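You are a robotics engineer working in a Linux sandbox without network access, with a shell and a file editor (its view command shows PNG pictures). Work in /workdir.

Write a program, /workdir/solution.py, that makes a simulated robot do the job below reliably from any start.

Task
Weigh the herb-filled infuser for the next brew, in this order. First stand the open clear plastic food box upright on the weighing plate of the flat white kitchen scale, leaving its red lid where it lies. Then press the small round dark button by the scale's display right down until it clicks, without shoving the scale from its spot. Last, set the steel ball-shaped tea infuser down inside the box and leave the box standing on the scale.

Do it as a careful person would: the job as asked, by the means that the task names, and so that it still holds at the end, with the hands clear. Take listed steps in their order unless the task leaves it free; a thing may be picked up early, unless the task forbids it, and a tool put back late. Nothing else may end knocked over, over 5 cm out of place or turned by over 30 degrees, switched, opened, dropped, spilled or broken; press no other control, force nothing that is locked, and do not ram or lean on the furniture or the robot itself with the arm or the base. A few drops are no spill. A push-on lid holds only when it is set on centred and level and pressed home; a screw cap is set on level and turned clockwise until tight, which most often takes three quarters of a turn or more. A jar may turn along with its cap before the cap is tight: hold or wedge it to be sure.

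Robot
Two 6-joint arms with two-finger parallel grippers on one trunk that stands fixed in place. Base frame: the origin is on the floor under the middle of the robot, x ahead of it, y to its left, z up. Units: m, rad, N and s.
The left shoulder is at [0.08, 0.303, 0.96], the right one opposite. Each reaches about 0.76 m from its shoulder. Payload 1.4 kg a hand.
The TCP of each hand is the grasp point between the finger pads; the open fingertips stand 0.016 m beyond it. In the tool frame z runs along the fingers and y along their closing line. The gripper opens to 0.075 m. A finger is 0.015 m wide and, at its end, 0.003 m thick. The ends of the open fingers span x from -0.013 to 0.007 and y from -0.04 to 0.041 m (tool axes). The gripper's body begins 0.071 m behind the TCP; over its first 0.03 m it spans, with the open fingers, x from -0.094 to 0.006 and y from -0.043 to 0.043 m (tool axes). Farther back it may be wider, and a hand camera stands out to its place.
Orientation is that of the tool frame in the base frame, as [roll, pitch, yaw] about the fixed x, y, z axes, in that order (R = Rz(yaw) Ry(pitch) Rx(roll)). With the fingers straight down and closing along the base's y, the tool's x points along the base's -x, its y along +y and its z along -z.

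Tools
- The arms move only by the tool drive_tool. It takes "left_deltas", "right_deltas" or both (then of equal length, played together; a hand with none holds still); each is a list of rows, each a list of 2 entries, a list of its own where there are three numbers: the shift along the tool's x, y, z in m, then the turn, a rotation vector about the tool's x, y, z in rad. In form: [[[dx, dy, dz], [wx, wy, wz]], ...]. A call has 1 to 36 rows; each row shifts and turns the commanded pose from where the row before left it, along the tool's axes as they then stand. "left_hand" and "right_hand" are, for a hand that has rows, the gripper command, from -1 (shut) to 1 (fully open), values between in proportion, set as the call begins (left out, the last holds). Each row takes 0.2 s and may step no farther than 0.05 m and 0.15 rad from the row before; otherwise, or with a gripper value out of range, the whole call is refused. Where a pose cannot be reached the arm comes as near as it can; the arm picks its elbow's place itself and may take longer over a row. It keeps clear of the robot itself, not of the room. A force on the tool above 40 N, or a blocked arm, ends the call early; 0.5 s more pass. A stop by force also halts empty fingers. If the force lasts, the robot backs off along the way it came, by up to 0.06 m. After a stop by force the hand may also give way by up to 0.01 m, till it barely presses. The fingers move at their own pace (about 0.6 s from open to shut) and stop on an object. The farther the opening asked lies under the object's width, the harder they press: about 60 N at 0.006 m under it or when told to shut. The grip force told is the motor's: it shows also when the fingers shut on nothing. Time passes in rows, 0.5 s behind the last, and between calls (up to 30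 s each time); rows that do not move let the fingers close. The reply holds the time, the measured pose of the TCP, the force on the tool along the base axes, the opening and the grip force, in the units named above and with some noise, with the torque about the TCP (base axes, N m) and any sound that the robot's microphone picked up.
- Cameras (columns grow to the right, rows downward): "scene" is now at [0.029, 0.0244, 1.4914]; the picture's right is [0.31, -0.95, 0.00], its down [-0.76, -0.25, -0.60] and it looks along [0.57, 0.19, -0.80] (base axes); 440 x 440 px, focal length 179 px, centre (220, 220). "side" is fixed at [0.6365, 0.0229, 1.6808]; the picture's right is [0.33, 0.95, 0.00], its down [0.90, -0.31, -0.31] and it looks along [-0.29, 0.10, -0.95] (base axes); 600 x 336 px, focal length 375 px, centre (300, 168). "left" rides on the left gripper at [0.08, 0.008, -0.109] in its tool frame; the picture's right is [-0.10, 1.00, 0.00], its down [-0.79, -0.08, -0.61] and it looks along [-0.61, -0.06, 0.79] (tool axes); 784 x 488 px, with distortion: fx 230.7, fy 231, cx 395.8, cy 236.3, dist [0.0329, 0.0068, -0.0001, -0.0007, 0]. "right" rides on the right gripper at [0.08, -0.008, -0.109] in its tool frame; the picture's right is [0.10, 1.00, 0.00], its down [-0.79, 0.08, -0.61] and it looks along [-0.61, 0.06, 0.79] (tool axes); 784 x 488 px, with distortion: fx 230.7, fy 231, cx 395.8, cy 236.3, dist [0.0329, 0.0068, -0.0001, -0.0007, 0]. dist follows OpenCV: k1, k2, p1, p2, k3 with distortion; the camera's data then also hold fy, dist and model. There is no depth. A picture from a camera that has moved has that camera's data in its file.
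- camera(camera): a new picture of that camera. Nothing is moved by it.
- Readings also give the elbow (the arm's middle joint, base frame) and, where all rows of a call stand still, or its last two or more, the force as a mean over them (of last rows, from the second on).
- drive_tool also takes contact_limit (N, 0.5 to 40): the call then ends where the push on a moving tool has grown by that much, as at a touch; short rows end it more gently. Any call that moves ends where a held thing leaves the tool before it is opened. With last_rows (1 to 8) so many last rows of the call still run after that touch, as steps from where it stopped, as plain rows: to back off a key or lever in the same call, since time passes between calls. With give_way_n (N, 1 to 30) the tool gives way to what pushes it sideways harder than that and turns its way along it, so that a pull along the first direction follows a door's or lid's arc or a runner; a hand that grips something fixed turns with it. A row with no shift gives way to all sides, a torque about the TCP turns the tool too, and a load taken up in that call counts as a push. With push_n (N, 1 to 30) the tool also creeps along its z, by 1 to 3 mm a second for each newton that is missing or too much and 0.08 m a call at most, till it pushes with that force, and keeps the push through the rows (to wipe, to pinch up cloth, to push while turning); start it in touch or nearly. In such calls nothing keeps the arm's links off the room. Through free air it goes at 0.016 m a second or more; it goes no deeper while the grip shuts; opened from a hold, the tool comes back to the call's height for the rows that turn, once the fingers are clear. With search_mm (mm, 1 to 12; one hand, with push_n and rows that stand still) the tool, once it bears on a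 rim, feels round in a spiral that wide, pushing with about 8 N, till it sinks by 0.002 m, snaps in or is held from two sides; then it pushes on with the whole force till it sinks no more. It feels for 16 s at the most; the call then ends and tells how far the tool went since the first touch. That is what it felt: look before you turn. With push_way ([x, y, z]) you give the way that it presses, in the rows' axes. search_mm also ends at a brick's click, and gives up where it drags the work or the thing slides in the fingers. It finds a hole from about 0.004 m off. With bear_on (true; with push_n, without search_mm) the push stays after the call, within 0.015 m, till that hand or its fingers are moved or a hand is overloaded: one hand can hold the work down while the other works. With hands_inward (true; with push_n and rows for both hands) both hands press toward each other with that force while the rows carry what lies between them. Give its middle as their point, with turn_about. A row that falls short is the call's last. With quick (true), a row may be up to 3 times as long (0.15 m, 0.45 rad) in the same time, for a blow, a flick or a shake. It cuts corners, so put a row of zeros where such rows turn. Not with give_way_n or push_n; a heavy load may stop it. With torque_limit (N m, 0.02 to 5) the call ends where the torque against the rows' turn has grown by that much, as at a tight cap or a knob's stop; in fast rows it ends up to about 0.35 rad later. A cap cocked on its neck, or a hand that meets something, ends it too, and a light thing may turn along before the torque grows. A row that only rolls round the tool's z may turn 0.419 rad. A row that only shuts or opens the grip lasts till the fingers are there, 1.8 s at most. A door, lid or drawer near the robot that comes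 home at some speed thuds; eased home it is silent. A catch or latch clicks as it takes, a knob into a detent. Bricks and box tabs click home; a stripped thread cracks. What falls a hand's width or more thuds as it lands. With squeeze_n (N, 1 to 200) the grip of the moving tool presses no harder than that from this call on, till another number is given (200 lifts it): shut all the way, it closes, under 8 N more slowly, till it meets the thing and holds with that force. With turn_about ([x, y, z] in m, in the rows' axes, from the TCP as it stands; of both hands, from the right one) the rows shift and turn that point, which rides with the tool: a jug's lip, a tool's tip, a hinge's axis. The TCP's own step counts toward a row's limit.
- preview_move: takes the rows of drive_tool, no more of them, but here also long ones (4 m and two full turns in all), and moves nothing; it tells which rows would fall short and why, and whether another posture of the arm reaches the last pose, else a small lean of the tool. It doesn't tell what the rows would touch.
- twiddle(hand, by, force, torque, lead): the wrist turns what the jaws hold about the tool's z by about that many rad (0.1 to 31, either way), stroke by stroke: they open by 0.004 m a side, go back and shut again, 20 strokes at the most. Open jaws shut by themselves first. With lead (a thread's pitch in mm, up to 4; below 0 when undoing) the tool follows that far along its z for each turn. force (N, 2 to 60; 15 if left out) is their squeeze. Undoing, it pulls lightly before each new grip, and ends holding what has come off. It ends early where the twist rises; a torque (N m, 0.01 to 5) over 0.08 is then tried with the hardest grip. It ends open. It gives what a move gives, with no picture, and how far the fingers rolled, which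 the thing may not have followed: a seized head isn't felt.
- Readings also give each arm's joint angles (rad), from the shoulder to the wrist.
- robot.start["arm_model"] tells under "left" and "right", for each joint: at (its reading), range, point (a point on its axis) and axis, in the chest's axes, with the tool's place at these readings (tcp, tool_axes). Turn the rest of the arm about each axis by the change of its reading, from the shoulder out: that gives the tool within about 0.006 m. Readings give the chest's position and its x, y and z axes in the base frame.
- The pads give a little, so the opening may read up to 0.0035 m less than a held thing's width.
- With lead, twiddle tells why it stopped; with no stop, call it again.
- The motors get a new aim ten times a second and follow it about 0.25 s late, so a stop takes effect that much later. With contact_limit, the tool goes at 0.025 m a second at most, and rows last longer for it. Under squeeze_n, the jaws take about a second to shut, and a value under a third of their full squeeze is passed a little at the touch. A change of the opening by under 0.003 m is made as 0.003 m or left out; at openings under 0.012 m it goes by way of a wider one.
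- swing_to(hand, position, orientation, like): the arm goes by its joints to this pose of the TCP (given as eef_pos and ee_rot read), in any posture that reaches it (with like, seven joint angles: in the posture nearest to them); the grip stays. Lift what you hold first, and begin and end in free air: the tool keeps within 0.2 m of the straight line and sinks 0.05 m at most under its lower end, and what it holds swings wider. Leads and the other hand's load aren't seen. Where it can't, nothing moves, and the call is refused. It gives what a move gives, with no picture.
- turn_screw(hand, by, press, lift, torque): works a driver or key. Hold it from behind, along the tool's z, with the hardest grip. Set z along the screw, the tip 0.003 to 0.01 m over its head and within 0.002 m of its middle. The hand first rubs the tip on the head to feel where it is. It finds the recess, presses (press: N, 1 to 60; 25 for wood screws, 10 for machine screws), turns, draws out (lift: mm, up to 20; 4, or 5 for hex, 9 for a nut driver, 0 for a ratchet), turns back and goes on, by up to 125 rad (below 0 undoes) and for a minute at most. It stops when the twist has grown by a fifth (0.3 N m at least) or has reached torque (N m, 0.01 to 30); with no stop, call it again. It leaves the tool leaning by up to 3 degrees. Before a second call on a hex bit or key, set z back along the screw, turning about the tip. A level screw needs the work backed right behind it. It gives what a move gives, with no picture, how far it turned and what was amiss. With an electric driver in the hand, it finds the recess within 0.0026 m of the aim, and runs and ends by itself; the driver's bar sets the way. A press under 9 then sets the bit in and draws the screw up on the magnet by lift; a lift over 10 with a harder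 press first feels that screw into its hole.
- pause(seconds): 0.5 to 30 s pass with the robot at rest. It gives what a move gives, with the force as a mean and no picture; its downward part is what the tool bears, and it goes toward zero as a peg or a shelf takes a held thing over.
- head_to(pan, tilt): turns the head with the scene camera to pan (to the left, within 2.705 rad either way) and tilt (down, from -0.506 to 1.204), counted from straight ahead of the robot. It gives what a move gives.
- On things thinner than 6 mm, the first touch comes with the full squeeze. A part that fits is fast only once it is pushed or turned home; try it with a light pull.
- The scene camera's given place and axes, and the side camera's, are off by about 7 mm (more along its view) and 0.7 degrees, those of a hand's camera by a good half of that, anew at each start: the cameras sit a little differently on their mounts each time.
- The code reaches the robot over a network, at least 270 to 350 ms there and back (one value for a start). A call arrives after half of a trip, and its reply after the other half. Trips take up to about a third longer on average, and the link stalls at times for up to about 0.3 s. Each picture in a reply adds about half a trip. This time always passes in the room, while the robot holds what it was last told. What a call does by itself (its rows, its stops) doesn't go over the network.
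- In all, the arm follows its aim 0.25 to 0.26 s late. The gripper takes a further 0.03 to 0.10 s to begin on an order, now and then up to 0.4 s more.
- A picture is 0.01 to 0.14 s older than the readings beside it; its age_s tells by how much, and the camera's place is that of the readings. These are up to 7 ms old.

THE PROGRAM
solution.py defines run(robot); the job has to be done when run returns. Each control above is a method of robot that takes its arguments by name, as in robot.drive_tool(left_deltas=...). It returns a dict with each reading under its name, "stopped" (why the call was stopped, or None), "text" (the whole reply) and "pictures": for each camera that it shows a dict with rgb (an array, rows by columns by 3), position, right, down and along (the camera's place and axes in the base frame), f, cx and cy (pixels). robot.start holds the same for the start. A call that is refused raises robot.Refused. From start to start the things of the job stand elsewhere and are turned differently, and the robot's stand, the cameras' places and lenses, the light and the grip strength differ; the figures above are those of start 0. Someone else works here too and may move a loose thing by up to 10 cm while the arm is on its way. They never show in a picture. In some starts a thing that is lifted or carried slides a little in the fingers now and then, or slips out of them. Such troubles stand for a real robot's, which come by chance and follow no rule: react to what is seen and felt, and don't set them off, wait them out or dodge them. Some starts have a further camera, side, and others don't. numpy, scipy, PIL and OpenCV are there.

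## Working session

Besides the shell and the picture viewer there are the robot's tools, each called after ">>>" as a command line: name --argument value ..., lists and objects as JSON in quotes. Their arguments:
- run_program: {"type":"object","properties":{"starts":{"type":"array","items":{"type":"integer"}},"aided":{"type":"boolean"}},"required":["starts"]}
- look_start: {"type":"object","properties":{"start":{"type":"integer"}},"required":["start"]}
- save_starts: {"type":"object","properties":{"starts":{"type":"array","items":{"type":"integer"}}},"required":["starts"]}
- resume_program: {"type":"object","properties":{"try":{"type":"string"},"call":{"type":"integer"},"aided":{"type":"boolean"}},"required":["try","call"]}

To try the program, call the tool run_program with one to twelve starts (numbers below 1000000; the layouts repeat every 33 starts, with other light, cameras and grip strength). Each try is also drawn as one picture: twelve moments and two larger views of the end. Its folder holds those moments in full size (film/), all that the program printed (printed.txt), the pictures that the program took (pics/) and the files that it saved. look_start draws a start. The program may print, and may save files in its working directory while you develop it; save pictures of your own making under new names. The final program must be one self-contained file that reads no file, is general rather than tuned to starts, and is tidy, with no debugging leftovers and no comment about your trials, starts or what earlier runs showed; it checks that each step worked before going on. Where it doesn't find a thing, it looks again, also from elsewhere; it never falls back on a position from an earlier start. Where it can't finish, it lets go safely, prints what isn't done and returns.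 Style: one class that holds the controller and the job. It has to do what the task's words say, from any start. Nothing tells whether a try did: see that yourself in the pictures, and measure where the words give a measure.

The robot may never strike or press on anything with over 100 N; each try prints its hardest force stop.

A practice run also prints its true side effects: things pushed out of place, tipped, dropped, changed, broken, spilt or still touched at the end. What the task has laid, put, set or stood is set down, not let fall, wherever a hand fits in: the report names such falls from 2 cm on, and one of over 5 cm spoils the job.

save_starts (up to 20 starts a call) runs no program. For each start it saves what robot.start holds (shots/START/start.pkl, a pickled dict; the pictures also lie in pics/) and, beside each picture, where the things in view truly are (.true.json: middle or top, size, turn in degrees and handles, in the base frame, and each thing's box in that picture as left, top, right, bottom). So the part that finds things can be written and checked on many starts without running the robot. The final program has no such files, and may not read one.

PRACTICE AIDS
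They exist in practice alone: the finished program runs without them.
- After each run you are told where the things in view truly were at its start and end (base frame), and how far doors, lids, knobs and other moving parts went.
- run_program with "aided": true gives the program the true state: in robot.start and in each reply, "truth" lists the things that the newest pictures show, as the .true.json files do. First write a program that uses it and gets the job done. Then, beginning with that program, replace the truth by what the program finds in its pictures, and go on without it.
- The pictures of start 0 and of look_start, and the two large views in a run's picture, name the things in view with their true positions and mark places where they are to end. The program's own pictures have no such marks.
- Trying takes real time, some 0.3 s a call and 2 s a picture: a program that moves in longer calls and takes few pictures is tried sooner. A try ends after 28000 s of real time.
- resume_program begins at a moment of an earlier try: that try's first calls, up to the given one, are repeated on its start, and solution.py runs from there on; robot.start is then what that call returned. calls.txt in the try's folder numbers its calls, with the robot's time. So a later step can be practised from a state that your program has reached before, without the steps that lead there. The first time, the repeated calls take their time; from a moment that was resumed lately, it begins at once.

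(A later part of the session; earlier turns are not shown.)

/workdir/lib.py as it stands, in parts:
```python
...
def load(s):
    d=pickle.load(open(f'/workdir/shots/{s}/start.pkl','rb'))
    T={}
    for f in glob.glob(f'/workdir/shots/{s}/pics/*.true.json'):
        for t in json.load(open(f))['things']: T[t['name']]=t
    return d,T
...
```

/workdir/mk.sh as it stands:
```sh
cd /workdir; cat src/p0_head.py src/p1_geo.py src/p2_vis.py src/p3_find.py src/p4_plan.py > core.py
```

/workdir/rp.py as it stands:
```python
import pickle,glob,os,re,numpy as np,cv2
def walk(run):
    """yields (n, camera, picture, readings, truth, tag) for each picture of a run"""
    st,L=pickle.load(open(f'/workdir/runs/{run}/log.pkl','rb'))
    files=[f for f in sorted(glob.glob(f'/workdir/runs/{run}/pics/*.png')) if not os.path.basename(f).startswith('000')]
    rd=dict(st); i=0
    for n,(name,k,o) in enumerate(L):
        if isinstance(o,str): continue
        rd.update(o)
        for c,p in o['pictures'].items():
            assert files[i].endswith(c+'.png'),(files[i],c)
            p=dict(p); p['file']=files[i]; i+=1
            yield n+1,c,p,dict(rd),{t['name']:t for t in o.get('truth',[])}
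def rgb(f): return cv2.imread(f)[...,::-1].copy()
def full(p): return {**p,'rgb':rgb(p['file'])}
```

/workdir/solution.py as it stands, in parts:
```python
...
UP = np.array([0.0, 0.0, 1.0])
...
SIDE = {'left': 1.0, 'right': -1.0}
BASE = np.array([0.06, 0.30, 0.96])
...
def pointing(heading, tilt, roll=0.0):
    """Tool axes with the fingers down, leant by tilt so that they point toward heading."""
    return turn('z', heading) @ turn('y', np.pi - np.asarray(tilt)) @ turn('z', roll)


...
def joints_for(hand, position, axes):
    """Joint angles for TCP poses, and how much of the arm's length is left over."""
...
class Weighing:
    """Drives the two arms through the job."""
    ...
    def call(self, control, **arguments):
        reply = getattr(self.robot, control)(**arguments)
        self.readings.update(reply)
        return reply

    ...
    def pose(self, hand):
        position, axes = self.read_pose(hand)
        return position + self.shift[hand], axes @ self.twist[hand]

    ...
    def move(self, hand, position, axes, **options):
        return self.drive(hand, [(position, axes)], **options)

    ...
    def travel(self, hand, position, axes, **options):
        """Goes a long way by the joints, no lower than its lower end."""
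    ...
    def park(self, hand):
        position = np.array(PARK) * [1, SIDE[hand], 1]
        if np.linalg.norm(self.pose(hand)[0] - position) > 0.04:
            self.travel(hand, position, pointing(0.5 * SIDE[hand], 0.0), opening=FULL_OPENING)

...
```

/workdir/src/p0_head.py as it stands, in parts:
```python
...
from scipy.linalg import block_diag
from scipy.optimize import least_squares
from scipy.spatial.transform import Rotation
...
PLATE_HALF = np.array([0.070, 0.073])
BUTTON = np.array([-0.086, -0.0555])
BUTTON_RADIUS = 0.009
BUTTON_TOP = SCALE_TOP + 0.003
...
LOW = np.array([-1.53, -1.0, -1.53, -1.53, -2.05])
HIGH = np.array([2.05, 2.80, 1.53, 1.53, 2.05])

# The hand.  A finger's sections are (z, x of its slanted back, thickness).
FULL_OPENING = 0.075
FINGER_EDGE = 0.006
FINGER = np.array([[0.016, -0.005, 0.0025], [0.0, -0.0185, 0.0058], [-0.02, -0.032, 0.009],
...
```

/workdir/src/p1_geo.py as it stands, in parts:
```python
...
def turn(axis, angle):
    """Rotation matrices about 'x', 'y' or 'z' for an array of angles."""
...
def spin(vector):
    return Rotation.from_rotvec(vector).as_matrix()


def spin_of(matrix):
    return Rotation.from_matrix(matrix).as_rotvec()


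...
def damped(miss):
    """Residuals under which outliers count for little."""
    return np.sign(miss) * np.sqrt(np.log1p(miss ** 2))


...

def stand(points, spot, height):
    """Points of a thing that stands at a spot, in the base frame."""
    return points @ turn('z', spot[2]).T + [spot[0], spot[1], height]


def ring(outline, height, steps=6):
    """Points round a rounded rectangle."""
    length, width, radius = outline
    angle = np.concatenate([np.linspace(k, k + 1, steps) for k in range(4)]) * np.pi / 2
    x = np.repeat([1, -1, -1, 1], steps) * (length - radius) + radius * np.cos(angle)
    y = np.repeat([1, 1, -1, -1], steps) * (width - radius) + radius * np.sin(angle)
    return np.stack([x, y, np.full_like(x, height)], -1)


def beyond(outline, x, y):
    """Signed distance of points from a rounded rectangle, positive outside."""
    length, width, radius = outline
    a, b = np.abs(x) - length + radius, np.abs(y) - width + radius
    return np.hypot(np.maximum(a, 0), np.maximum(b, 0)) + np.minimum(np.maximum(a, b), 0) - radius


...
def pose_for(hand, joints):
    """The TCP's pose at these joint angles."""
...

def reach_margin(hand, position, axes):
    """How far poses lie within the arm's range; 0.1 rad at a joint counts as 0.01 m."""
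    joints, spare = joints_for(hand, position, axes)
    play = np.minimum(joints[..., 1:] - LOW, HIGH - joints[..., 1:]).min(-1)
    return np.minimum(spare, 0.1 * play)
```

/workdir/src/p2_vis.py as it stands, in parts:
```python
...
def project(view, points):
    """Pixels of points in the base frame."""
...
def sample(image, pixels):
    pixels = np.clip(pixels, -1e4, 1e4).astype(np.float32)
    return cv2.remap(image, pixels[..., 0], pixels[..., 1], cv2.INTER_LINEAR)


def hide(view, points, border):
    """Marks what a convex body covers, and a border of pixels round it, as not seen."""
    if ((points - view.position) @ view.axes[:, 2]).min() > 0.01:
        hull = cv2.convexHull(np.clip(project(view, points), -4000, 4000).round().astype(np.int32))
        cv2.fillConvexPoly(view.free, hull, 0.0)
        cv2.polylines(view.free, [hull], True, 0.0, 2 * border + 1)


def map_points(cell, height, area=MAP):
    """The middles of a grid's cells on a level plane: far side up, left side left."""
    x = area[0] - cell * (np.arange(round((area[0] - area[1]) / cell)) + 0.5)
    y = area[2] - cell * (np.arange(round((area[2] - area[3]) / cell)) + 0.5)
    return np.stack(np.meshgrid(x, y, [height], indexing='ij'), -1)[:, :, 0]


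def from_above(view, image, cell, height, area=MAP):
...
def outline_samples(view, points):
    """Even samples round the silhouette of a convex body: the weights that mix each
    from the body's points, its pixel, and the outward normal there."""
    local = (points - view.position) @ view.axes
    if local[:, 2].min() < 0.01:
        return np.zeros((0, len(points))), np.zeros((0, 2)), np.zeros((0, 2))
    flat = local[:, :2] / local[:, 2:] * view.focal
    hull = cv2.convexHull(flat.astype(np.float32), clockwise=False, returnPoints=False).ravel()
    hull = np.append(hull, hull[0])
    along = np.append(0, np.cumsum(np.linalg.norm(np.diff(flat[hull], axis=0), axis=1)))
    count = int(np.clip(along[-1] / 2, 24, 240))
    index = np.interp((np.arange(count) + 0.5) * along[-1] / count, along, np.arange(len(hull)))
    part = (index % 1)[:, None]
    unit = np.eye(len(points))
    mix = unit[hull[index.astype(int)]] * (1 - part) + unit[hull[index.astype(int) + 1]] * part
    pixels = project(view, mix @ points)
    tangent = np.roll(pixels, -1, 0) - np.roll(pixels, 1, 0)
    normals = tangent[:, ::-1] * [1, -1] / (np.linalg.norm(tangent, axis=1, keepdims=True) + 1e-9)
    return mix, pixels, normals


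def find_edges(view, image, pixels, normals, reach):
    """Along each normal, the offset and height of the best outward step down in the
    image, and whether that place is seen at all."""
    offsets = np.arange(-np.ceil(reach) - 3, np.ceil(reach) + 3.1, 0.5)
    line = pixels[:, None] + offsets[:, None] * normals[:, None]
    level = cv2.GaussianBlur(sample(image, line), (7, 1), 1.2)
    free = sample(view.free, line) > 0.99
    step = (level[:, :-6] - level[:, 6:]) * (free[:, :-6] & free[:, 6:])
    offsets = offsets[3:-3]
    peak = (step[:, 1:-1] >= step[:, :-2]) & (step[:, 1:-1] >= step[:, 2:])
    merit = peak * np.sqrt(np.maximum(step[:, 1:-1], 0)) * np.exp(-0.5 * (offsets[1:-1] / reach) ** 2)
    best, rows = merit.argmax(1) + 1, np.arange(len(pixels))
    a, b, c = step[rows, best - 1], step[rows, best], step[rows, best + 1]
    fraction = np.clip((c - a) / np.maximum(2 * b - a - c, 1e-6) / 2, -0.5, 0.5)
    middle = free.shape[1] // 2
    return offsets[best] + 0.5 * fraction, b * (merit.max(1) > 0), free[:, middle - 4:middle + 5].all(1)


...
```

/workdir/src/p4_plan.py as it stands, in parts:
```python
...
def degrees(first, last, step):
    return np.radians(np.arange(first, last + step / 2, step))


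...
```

View /workdir/v/a.png

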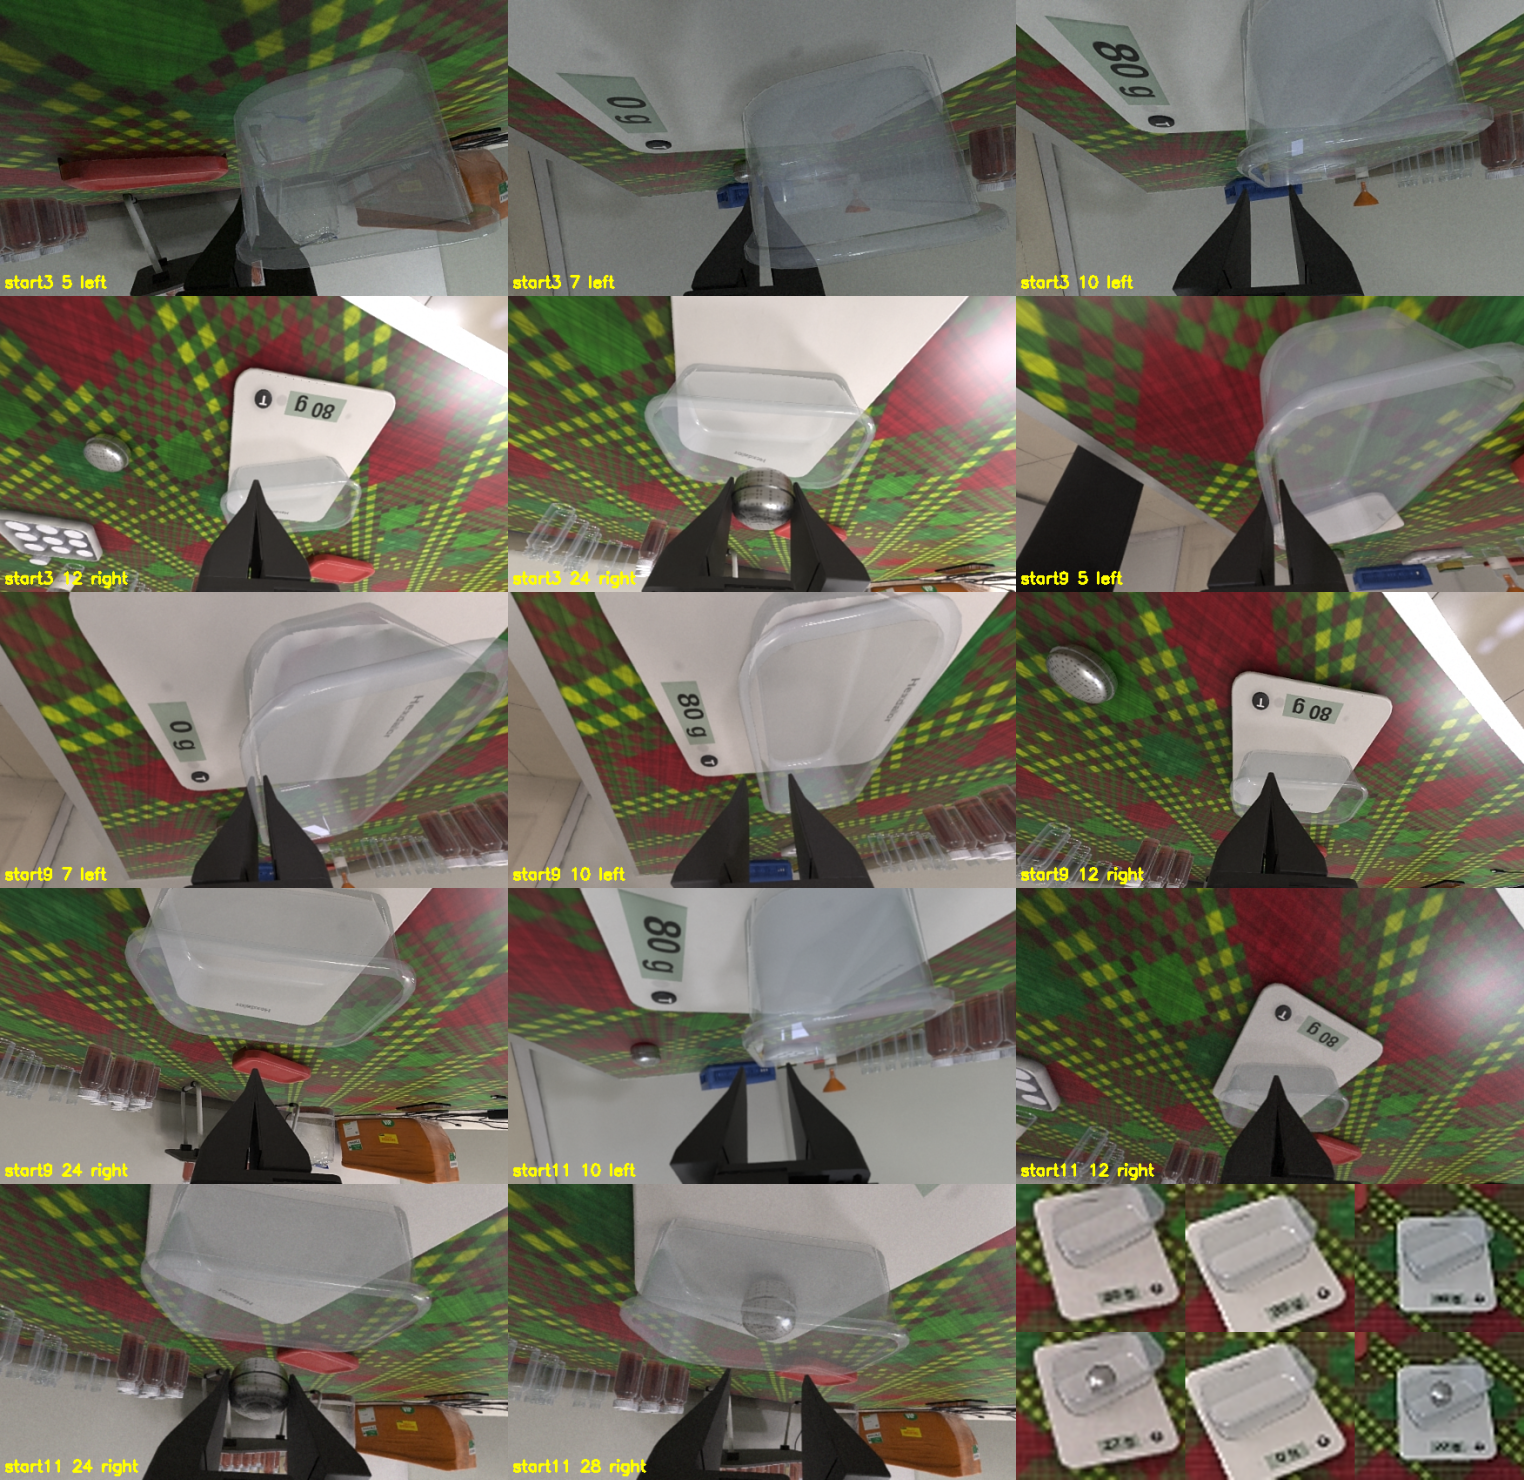

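```bash
cd /workdir; python3 - <<'EOF'
import pickle,numpy as np
from rp import *
for s in (1,3,6,9,11,15):
    run=f'006_start{s}'; V=pickle.load(open(f'v/{run}.pkl','rb'))
    print(run,' | '.join('%s %s %s'%(np.round(V[i]['T']['food box']['centre'][2]-.732,3),V[i]['T']['food box']['yaw'],V[i]['T']['food box']['tilt']) for i in range(3,10)),'w',[V[i]['opening'] for i in (4,5,7)])
    st,L=pickle.load(open(f'runs/{run}/log.pkl','rb'))
    k0=[n for n,(a,k,o) in enumerate(L) if 'click' in o['text']]
    print('   clicks',k0,' '.join('(%.1f %.1f %s)'%(o['right_eef_pos'][2]*1000,o['right_ft_force'][2],[t['now'] for t in o['truth'] if 'button' in t['name']]) for a,k,o in L[k0[0]-2:k0[0]+9] if a=='drive_tool'))
    print('   ball',[(d['n'],d['T']['steel tea infuser']['centre'][:2]) for d in V[19:22] if 'steel tea infuser' in d['T']])
EOF
```

```text
006_start1 0.0 5.0 0 | 0.001 4.0 1 | 0.017 4.0 4 | 0.055 -20.0 4 | 0.03 -21.0 3 | 0.02 -21.0 3 | 0.018 -21.0 0 w [0.0064, 0.0063, 0.0063]
   clicks [54, 66] (731.8 -1.3 [-0.0]) (739.7 -1.1 [-0.0]) (740.7 -2.1 [-0.0]) (745.5 1.3 [-0.0]) (745.5 0.7 [-0.0]) (744.1 1.1 [-0.0]) (744.0 1.4 [-0.0]) (742.6 2.0 [-0.0]) (742.6 1.6 [-0.0]) (735.8 1.4 [-0.0])
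   ball [(77, [0.418, -0.147]), (81, [0.418, -0.147]), (86, [0.418, -0.147])]
006_start3 0.0 -151.0 0 | 0.001 -151.0 1 | 0.031 -151.0 2 | 0.053 120.0 5 | 0.032 119.0 4 | 0.02 119.0 3 | 0.018 119.0 0 w [0.0064, 0.0062, 0.0062]
   clicks [54] (739.3 1.3 [0.0001]) (738.8 3.5 [0.0002]) (738.0 2.9 [0.001]) (736.9 3.4 [0.002]) (736.6 6.3 [0.002]) (736.1 7.8 [0.002]) (810.0 -3.2 [-0.0])
   ball [(65, [0.632, -0.336]), (69, [0.632, -0.336]), (77, [0.632, -0.336])]
006_start6 0.0 100.0 0 | 0.001 100.0 1 | 0.023 100.0 4 | 0.065 162.0 4 | 0.032 160.0 2 | 0.019 160.0 1 | 0.018 160.0 0 w [0.007, 0.0066, 0.0066]
   clicks [56] (732.5 4.4 [0.0004]) (732.6 2.9 [0.0004]) (731.6 3.0 [0.0012]) (731.6 3.6 [0.0011]) (730.1 5.3 [0.0017]) (730.4 6.3 [0.002]) (795.6 -3.0 [-0.0])
   ball [(67, [0.375, -0.124]), (70, [0.375, -0.124]), (73, [0.375, -0.124])]
006_start9 0.0 80.0 0 | 0.002 81.0 2 | 0.018 80.0 7 | 0.055 119.0 3 | 0.031 120.0 4 | 0.02 120.0 3 | 0.018 120.0 0 w [0.0061, 0.0061, 0.0061]
   clicks [60] (743.3 3.6 [0.0002]) (743.3 3.4 [0.0003]) (742.0 3.8 [0.0014]) (741.6 4.7 [0.0014]) (741.0 6.0 [0.0019]) (740.5 7.7 [0.002]) (810.6 -1.8 [-0.0])
   ball [(71, [0.605, -0.217]), (74, [0.659, -0.16]), (81, [0.659, -0.16])]
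006_start11 0.0 -123.0 0 | 0.001 -124.0 1 | 0.025 -124.0 1 | 0.047 117.0 7 | 0.021 119.0 4 | 0.02 119.0 3 | 0.018 119.0 0 w [0.0062, 0.0062, 0.0062]
   clicks [56] (743.9 2.4 [0.0005]) (743.6 4.0 [0.0006]) (743.4 4.7 [0.0008]) (741.7 6.1 [0.0018]) (741.4 7.0 [0.002]) (741.0 7.6 [0.002]) (808.4 -2.3 [-0.0])
   ball [(67, [0.535, -0.361]), (71, [0.535, -0.361]), (77, [0.535, -0.361])]
006_start15 0.0 -5.0 0 | 0.001 -6.0 1 | 0.031 -5.0 2 | 0.043 -11.0 4 | 0.028 -11.0 4 | 0.021 -11.0 3 | 0.018 -11.0 0 w [0.0066, 0.0066, 0.0066]
   clicks [59] (748.8 3.9 [0.0004]) (748.4 3.6 [0.0006]) (747.4 5.9 [0.001]) (746.2 7.1 [0.0019]) (745.7 8.0 [0.002]) (745.2 9.0 [0.002]) (813.8 -1.9 [-0.0])
   ball [(70, [0.46, -0.231]), (74, [0.46, -0.231]), (81, [0.46, -0.231])]
```

```bash
cd /workdir; cat > src/x_job1.py <<'EOF'

    def work(self):
        for hand in SIDE:
            self.park(hand)
        for h in SIDE:
          for tilt in (0.8,):
            for spare in (0.025, 0.016, 0.012, 0.009, 0.006, 0.004):
                R = pointing(-0.4 * SIDE[h], tilt)
                r = np.linspace(0.5, 0.8, 600)
                P = BASE * [1, SIDE[h], 0] + np.stack([r * np.cos(.4), -SIDE[h] * r * np.sin(.4), 0 * r + 0.86], -1)
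                p = P[np.abs(joints_for(h, P, R)[1] - spare).argmin()]
                self.travel(h, p, R)
                out = []
                for goal in (p, p - 0.04 * UP, p - 0.04 * UP, p, p):
                    r = self.move(h, goal, R, step=0.015)
                    a = self.pose(h)[0]; sp = joints_for(h, *self.pose(h))[1]
                    self.call('pause', seconds=0.5)
                    out.append('%.0f/%.0f/%.0f%s' % (1000 * np.linalg.norm(a - goal), 1000 * np.linalg.norm(self.pose(h)[0] - a), sp * 1000, 'S' if r['stopped'] else ''))
                print(h[0], spare, *out)
          self.park(h)


def run(robot):
    Weighing(robot).work()
EOF
cat src/p[0-5]_*.py src/x_job1.py > solution.py
```

```text
(no output)
```

>>> run_program --starts '[1,6]' --aided true

```text
start 1: the program ran to its end; ended at 207 s after 136 calls; force stops 0; side effects: none; picture: runs/007_start1/film.png
truly, at the start (base frame, m): food box middle [0.574, 0.214, 0.732], turned 5.0 degrees; kitchen scale pan top [0.615, 0.039, 0.72], turned -72.0 degrees; kitchen scale tare button middle [0.533, -0.046, 0.721], slid to -0.0 (shut 0.0, open 0.002); steel tea infuser middle [0.418, -0.147, 0.72], turned -129.0 degrees; kitchen scale middle [0.598, 0.033, 0.711], turned -72.0 degrees
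truly, at the end (base frame, m): food box middle [0.574, 0.214, 0.732], turned 5.0 degrees; kitchen scale pan top [0.615, 0.039, 0.72], turned -72.0 degrees; kitchen scale tare button middle [0.533, -0.046, 0.721], slid to -0.0 (shut 0.0, open 0.002); steel tea infuser middle [0.418, -0.147, 0.72], turned -129.0 degrees; kitchen scale middle [0.598, 0.033, 0.711], turned -72.0 degrees
truly, parts that move: kitchen scale tare button slides from 0 (shut) to 2 (open) mm: -0 at the start, -0 to -0 on the way, -0 at the end
l 0.025 2/0/25 9/0/29 5/0/32 17/0/25 4/0/25
l 0.016 4/1/15 2/1/23 1/0/22 22/1/16 1/0/16
l 0.012 7/0/11 4/0/18 8/1/20 14/0/12 2/0/11
l 0.009 12/2/9 2/0/15 3/0/16 11/0/7 9/0/11
l 0.006 1/1/5 8/2/12 1/0/14 12/0/6 2/0/5
l 0.004 2/0/3 9/0/10 5/3/11 11/1/4 2/1/3
r 0.025 6/0/25 2/1/30 2/1/31 23/1/27 2/1/26
r 0.016 3/1/16 1/1/22 1/0/23 22/0/17 3/1/14
r 0.012 4/1/13 15/0/17 1/1/18 27/8/13 1/0/12
r 0.009 5/0/10 3/1/15 2/0/14 11/0/9 5/2/8
r 0.006 3/4/6 17/3/13 5/1/13 28/2/6 4/3/5
r 0.004 9/2/5 3/2/12 5/1/8 32/11/5 12/4/4

start 6: the program ran to its end; ended at 195 s after 136 calls; force stops 0; side effects: none; picture: runs/007_start6/film.png
truly, at the start (base frame, m): food box middle [0.564, 0.318, 0.732], turned 100.0 degrees; kitchen scale pan top [0.697, 0.031, 0.72], turned -65.0 degrees; kitchen scale tare button middle [0.627, -0.064, 0.721], slid to -0.0 (shut 0.0, open 0.002); steel tea infuser middle [0.375, -0.124, 0.72], turned -89.0 degrees; kitchen scale middle [0.681, 0.023, 0.711], turned -65.0 degrees
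truly, at the end (base frame, m): food box middle [0.564, 0.318, 0.732], turned 100.0 degrees; kitchen scale pan top [0.697, 0.031, 0.72], turned -65.0 degrees; kitchen scale tare button middle [0.627, -0.064, 0.721], slid to -0.0 (shut 0.0, open 0.002); steel tea infuser middle [0.375, -0.124, 0.72], turned -89.0 degrees; kitchen scale middle [0.681, 0.023, 0.711], turned -65.0 degrees
truly, parts that move: kitchen scale tare button slides from 0 (shut) to 2 (open) mm: -0 at the start, -0 to -0 on the way, -0 at the end
l 0.025 6/0/24 3/2/32 2/0/32 26/0/26 6/0/22
l 0.016 1/1/16 3/1/21 2/1/22 24/1/16 1/1/17
l 0.012 6/0/13 5/1/17 3/0/19 16/1/13 6/0/12
l 0.009 11/1/9 3/0/16 5/0/15 15/0/9 6/1/10
l 0.006 9/0/6 7/0/12 6/2/12 14/0/7 1/1/5
l 0.004 3/1/4 3/2/10 1/1/10 1/1/4 4/0/3
r 0.025 8/0/25 2/1/30 1/0/31 20/1/27 1/0/25
r 0.016 1/1/15 2/0/21 2/0/23 21/0/17 1/1/17
r 0.012 9/1/12 3/0/19 7/0/18 26/0/12 9/1/12
r 0.009 7/0/9 2/1/16 1/2/15 25/0/8 9/2/10
r 0.006 7/0/7 9/0/12 11/1/12 15/0/6 2/1/5
r 0.004 8/4/5 5/0/8 5/0/10 19/0/6 2/2/3
```

```bash
cd /workdir; cp -r src src_v1; python3 - <<'EOF'
s=open('src/p2_vis.py').read()
a=s.index('def hide(view'); b=s.index('def map_points')
s=s[:a]+'''def hide(view, points, border):
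    """Marks what a convex body covers, and a border of pixels round it, as not seen."""
    hull = cv2.convexHull(np.clip(project(view, points), -4000, 4000).round().astype(np.int32))
    cv2.fillConvexPoly(view.free, hull, 0.0)
    cv2.polylines(view.free, [hull], True, 0.0, 2 * border + 1)


def covered(view, outline, spot, height, border=0.0):
    """The mask of the pixels that show a level outline, grown by a border."""
    points = stand(loop(np.add(outline, border)), spot, height)
    polygon = np.clip(project(view, points), -4000, 4000).round().astype(np.int32)
    return cv2.fillPoly(np.zeros(view.free.shape, np.uint8), [polygon], 1) > 0


'''+s[b:]
a=s.index('def find_edges'); b=len(s)
s=s[:a]+'''def find_edges(view, image, pixels, normals, reach, ceiling):
    """Along each normal, the offset and height of the best outward step down in the image,
    and whether that place is in sight, against a background darker than the ceiling."""
    offsets = np.arange(-np.ceil(reach) - 3, np.ceil(reach) + 3.1, 0.5)
    line = pixels[:, None] + offsets[:, None] * normals[:, None]
    level = cv2.GaussianBlur(sample(image, line), (7, 1), 1.2)
    free = sample(view.free, line) > 0.99
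    middle = free.shape[1] // 2
    seen = free[:, middle - 4:middle + 5].all(1) & (level[:, middle + 4:].min(1) < ceiling)
    step = (level[:, :-6] - level[:, 6:]) * (free[:, :-6] & free[:, 6:])
    offsets = offsets[3:-3]
    peak = (step[:, 1:-1] >= step[:, :-2]) & (step[:, 1:-1] >= step[:, 2:])
    merit = peak * np.sqrt(np.maximum(step[:, 1:-1], 0)) * np.exp(-0.5 * (offsets[1:-1] / reach) ** 2)
    best, rows = merit.argmax(1) + 1, np.arange(len(pixels))
    a, b, c = step[rows, best - 1], step[rows, best], step[rows, best + 1]
    fraction = np.clip((c - a) / np.maximum(2 * b - a - c, 1e-6) / 2, -0.5, 0.5)
    return offsets[best] + 0.5 * fraction, b * (merit.max(1) > 0), seen


def fit_outline(view, image, bodies, pose, spread, reach, least_step, ceiling=np.inf, wanted=None):
    """Fits the pose of convex bodies that are brighter than what lies round them.  The spread
    gives the doubt of their place and turn (0: known), the reach that of their edges in pixels.
    The result tells what share of the outline is in sight (seen) and what share of that lies
    on an edge (match).  With wanted, only the outline near the points that it marks is used."""
    basis = np.diag(spread)[:, np.array(spread) > 0]
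    value = np.zeros(basis.shape[1])
    points = np.vstack(bodies)
    fit = SimpleNamespace(pose=pose, seen=0.0, match=0.0)

    def moved(value):
        change = basis @ value
        return pose[0] + change[:3], spin(change[3:]) @ pose[1]

    for reach in np.append(np.geomspace(max(reach, 2.5), 2.0, 4 if reach > 6 else 2), 2.0):
        samples = [outline_samples(view, placed(part, *fit.pose)) for part in bodies]
        if wanted is not None:
            samples = [[part[mix @ wanted > 0.3] for part in (mix, *rest)] for mix, *rest in samples]
        pixels, normals = (np.vstack([part[k] for part in samples]) for k in (1, 2))
        if len(pixels) == 0:
            return SimpleNamespace(pose=pose, seen=0.0, match=0.0)
        offset, step, seen = find_edges(view, image, pixels, normals, reach, ceiling)
        good = seen & (step > least_step)
        if good.sum() < 6:
            return SimpleNamespace(pose=pose, seen=seen.mean(), match=0.0)
        on_outline = (block_diag(*(part[0] for part in samples)) @ points)[good]
        goal, normals = (pixels + offset[:, None] * normals)[good], normals[good]
        tolerance = np.maximum(0.7, 0.0006 * view.focal[0] / np.linalg.norm(
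            placed(on_outline, *fit.pose) - view.position, axis=1))

        def misses(value):
            return ((project(view, placed(on_outline, *moved(value))) - goal) * normals).sum(1)

        value = least_squares(lambda v: np.append(damped(misses(v) / np.maximum(tolerance, reach / 3)), v),
                              value, max_nfev=25).x
        match = (np.abs(misses(value)) < 2.1 * tolerance).sum() / seen.sum()
        fit = SimpleNamespace(pose=moved(value), seen=seen.mean(), match=match)
    return fit
'''
s=s.replace('''    if local[:, 2].min() < 0.01:
        return''','''    if local[:, 2].min() < 0.005:
        return''')
open('src/p2_vis.py','w').write(s)

s=open('src/p1_geo.py').read()
a=s.index('def stand('); b=s.index('def ring(')
s=s[:a]+'''def upright(spot, height):
    """The pose of a thing that stands at a spot."""
    return np.array([spot[0], spot[1], height]), turn('z', spot[2])


def spot_of(pose):
    return np.array([*pose[0][:2], np.arctan2(pose[1][1, 0], pose[1][0, 0])])


def placed(points, position, axes):
    """Points of a body in the base frame, at one pose or many."""
    return points @ np.swapaxes(axes, -1, -2) + position[..., None, :]


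def joined(outer, inner):
    """A pose, or many, given in the frame of an outer one."""
    return outer[0] + inner[0] @ outer[1].T, outer[1] @ inner[1]


def inverse(pose):
    return -pose[0] @ pose[1], pose[1].T


def raised(pose, height):
    return pose[0] + height * UP, pose[1]


def stand(points, spot, height):
    """Points of a thing that stands at a spot, in the base frame."""
    return points @ turn('z', spot[2]).T + [spot[0], spot[1], height]


def relative_to(spot, height, points):
    return (points - [spot[0], spot[1], height]) @ turn('z', spot[2])


'''+s[b:]
s=s.replace('''def beyond(''','''def loop(outline):
    """Points round a rounded rectangle, along its straight sides too."""
    corners = ring(outline, 0.0)
    return np.linspace(corners, np.roll(corners, -1, 0), 12, endpoint=False, axis=1).reshape(-1, 3)


def beyond(''')
a=s.index('def reach_margin')
s=s[:a]+'''def true_pose(arm, joints):
    """Where an arm's TCP truly is at these joint readings."""
    position, axes = pose_for(arm.hand, joints + arm.bias)
    return position + arm.shift, axes @ arm.twist


def joint_readings(arm, position, axes):
    """The joint readings at which an arm's TCP is truly at these poses, and its spare length."""
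    joints, spare = joints_for(arm.hand, position - arm.shift, axes @ arm.twist.T)
    return joints - arm.bias, spare


def reach_margin(arm, position, axes):
    """How far poses lie within the arm's range; 0.1 rad at a joint counts as 0.015 m."""
    joints, spare = joint_readings(arm, position, axes)
    play = np.minimum(joints[..., 1:] - LOW, HIGH - joints[..., 1:]).min(-1)
    return np.minimum(spare, 0.15 * play)


def calibrate(arm, joints, pose):
    """Takes in that the TCP was truly at this pose at these joint readings.  The joints'
    offsets are fitted to all such sightings, and the newest is then met exactly."""
    arm.sightings = [old for old in arm.sightings if np.abs(old[0] - joints).max() > 0.1] + [(joints, pose)]
    middle = np.array(WORK_MIDDLE) * [1, SIDE[arm.hand], 1]
    at_middle = joints_for(arm.hand, middle, pointing(0.0, 0.0))[0]

    def misses(value):
        bias, shift = value[:6], value[6:]
        rows = [bias / JOINT_DOUBT, (pose_for(arm.hand, at_middle + bias)[0] + shift - middle) / 0.012]
        for reading, (position, axes) in arm.sightings:
            place, turned = pose_for(arm.hand, reading + bias)
            rows += [(place + shift - position) / 0.002, spin_of(turned @ axes.T) / 0.008]
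        return np.concatenate(rows)

    arm.bias = least_squares(misses, np.zeros(9), x_scale=0.01).x[:6]
    position, axes = pose_for(arm.hand, joints + arm.bias)
    arm.shift, arm.twist = pose[0] - position, axes.T @ pose[1]
'''
open('src/p1_geo.py','w').write(s)
s=open('src/p0_head.py').read()
s=s.replace('''HIGH = np.array([2.05, 2.80, 1.53, 1.53, 2.05])
''','''HIGH = np.array([2.05, 2.80, 1.53, 1.53, 2.05])
# The joints read wrong by about this much, but so that the TCP is nearly right in mid workspace.
JOINT_DOUBT = np.array([0.015, 0.015, 0.02, 0.07, 0.04, 0.07])
WORK_MIDDLE = (0.45, 0.25, 0.80)
''')
s=s.replace("BUTTON = np.array([-0.086, -0.0555])\n","PANEL = np.array([-0.086, -0.012])\nPANEL_OUTLINE = (0.015, 0.056, 0.003)\nBUTTON = np.array([-0.086, -0.0555])\n")
s=s.replace("from scipy.optimize import least_squares","from scipy.optimize import least_squares, linprog")
open('src/p0_head.py','w').write(s)
EOF
cat > dv.py <<'EOF'
import pickle,glob,re,sys,os
exec(''.join(open(f).read() for f in sorted(glob.glob('/workdir/src/p[0-3]_*.py'))))
np.set_printoptions(precision=1,suppress=True,linewidth=220,floatmode='fixed',sign=' ')
def mkview(d):
    rgb=cv2.imread(d['file'])[...,::-1].astype(np.float32)
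    free=np.unpackbits(d['free'])[:rgb.shape[0]*rgb.shape[1]].reshape(rgb.shape[:2]).astype(np.float32)
    return SimpleNamespace(rgb=rgb,pale=rgb.min(2),free=free,position=d['position'],axes=d['axes'],focal=d['focal'],centre=d['centre'],lens=d['lens'])
def draw(im,view,pts,col=(255,255,0),k=1):
    mix,px,n=outline_samples(view,pts)
    for u in px: cv2.circle(im,tuple(np.round((u+.5)*k-.5).astype(int).tolist()),1,col,-1)
EOF
cat > t_cal.py <<'EOF'
from dv import *
J=[];J1=[]
for f in sorted(glob.glob('v/006*.pkl')):
    V=pickle.load(open(f,'rb'))
    for h in SIDE:
        D=[d for d in V if d['cam']==h and d['agree']>=25]
        arm=SimpleNamespace(hand=h,bias=np.zeros(6),shift=np.zeros(3),twist=np.eye(3),sightings=[])
        for i,d in enumerate(D):
            q=joints_for(h,*d['read'])[0]
            if i and np.linalg.norm(d['read'][0][:2]-D[i-1]['read'][0][:2])>.08:
                p,R=true_pose(arm,q); J.append(np.r_[(p-d['true'][0])*1000,np.degrees(spin_of(R@d['true'][1].T))])
            calibrate(arm,q,d['true'])
            if i==0: s0=arm.shift
        print(f[6:-4],h,'shift after first',s0*1000,'at end',arm.shift*1000,np.degrees(arm.bias))
J=np.array(J); print(np.sqrt((J**2).mean(0)),np.abs(J).max(0))
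EOF
python3 t_cal.py
```

```text
start1 left shift after first [-4.9 20.4  5.6] at end [-7.2 18.1  5.7] [ 0.6  0.6 -0.0  0.2  1.9 -5.8]
start1 right shift after first [-32.0   7.1  -1.3] at end [-54.4  -6.5   5.9] [ 0.3  2.6 -4.2 -5.4 -0.2 -3.1]
start11 left shift after first [ 6.4  2.1 -0.9] at end [ 4.0  5.8  0.1] [ 0.6  0.4  0.1  2.2  1.4 -2.1]
start11 right shift after first [11.9 -4.5 -0.4] at end [ 9.5 -1.6 -2.2] [-0.3 -0.1  0.8  2.9 -1.2 -6.7]
start15 left shift after first [-3.0 -6.5  1.8] at end [-2.4 -4.7  3.8] [-0.4  0.5  0.1 -1.8 -1.9 -1.4]
start15 right shift after first [20.5 -1.4  1.6] at end [16.2 -1.7 -0.5] [-0.4  0.6 -0.6  4.3  1.1 -4.2]
start3 left shift after first [ 29.4   1.8   1.2] at end [30.0  4.6 -2.1] [ 0.2 -0.0  0.7  1.9 -0.0 -0.8]
start3 right shift after first [19.0 -3.1  5.8] at end [ 21.8 -11.7   2.2] [ 0.5 -0.0  0.1 -0.2 -0.3  0.4]
start6 left shift after first [-8.5 -3.2 -4.2] at end [-12.5   3.0  -0.0] [-0.4 -0.2  0.7 -0.2 -3.0  3.0]
start6 right shift after first [-23.9   3.4  -3.1] at end [-24.5  -2.6  -2.0] [ 0.7  1.0 -2.1 -2.6 -0.9  5.9]
start9 left shift after first [-9.4 22.3  2.0] at end [-9.5 16.1  1.4] [ 0.6  0.2 -0.3 -0.3  0.1  0.7]
start9 right shift after first [  1.9  11.7   0.4] at end [ 5.0  7.1 -0.4] [ 0.6  0.1  0.6  1.5  0.1  0.2]
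[ 4.7  3.9  1.7  0.5  0.4  0.3] [ 12.5  10.9   3.9   1.0   1.1   0.6]
```

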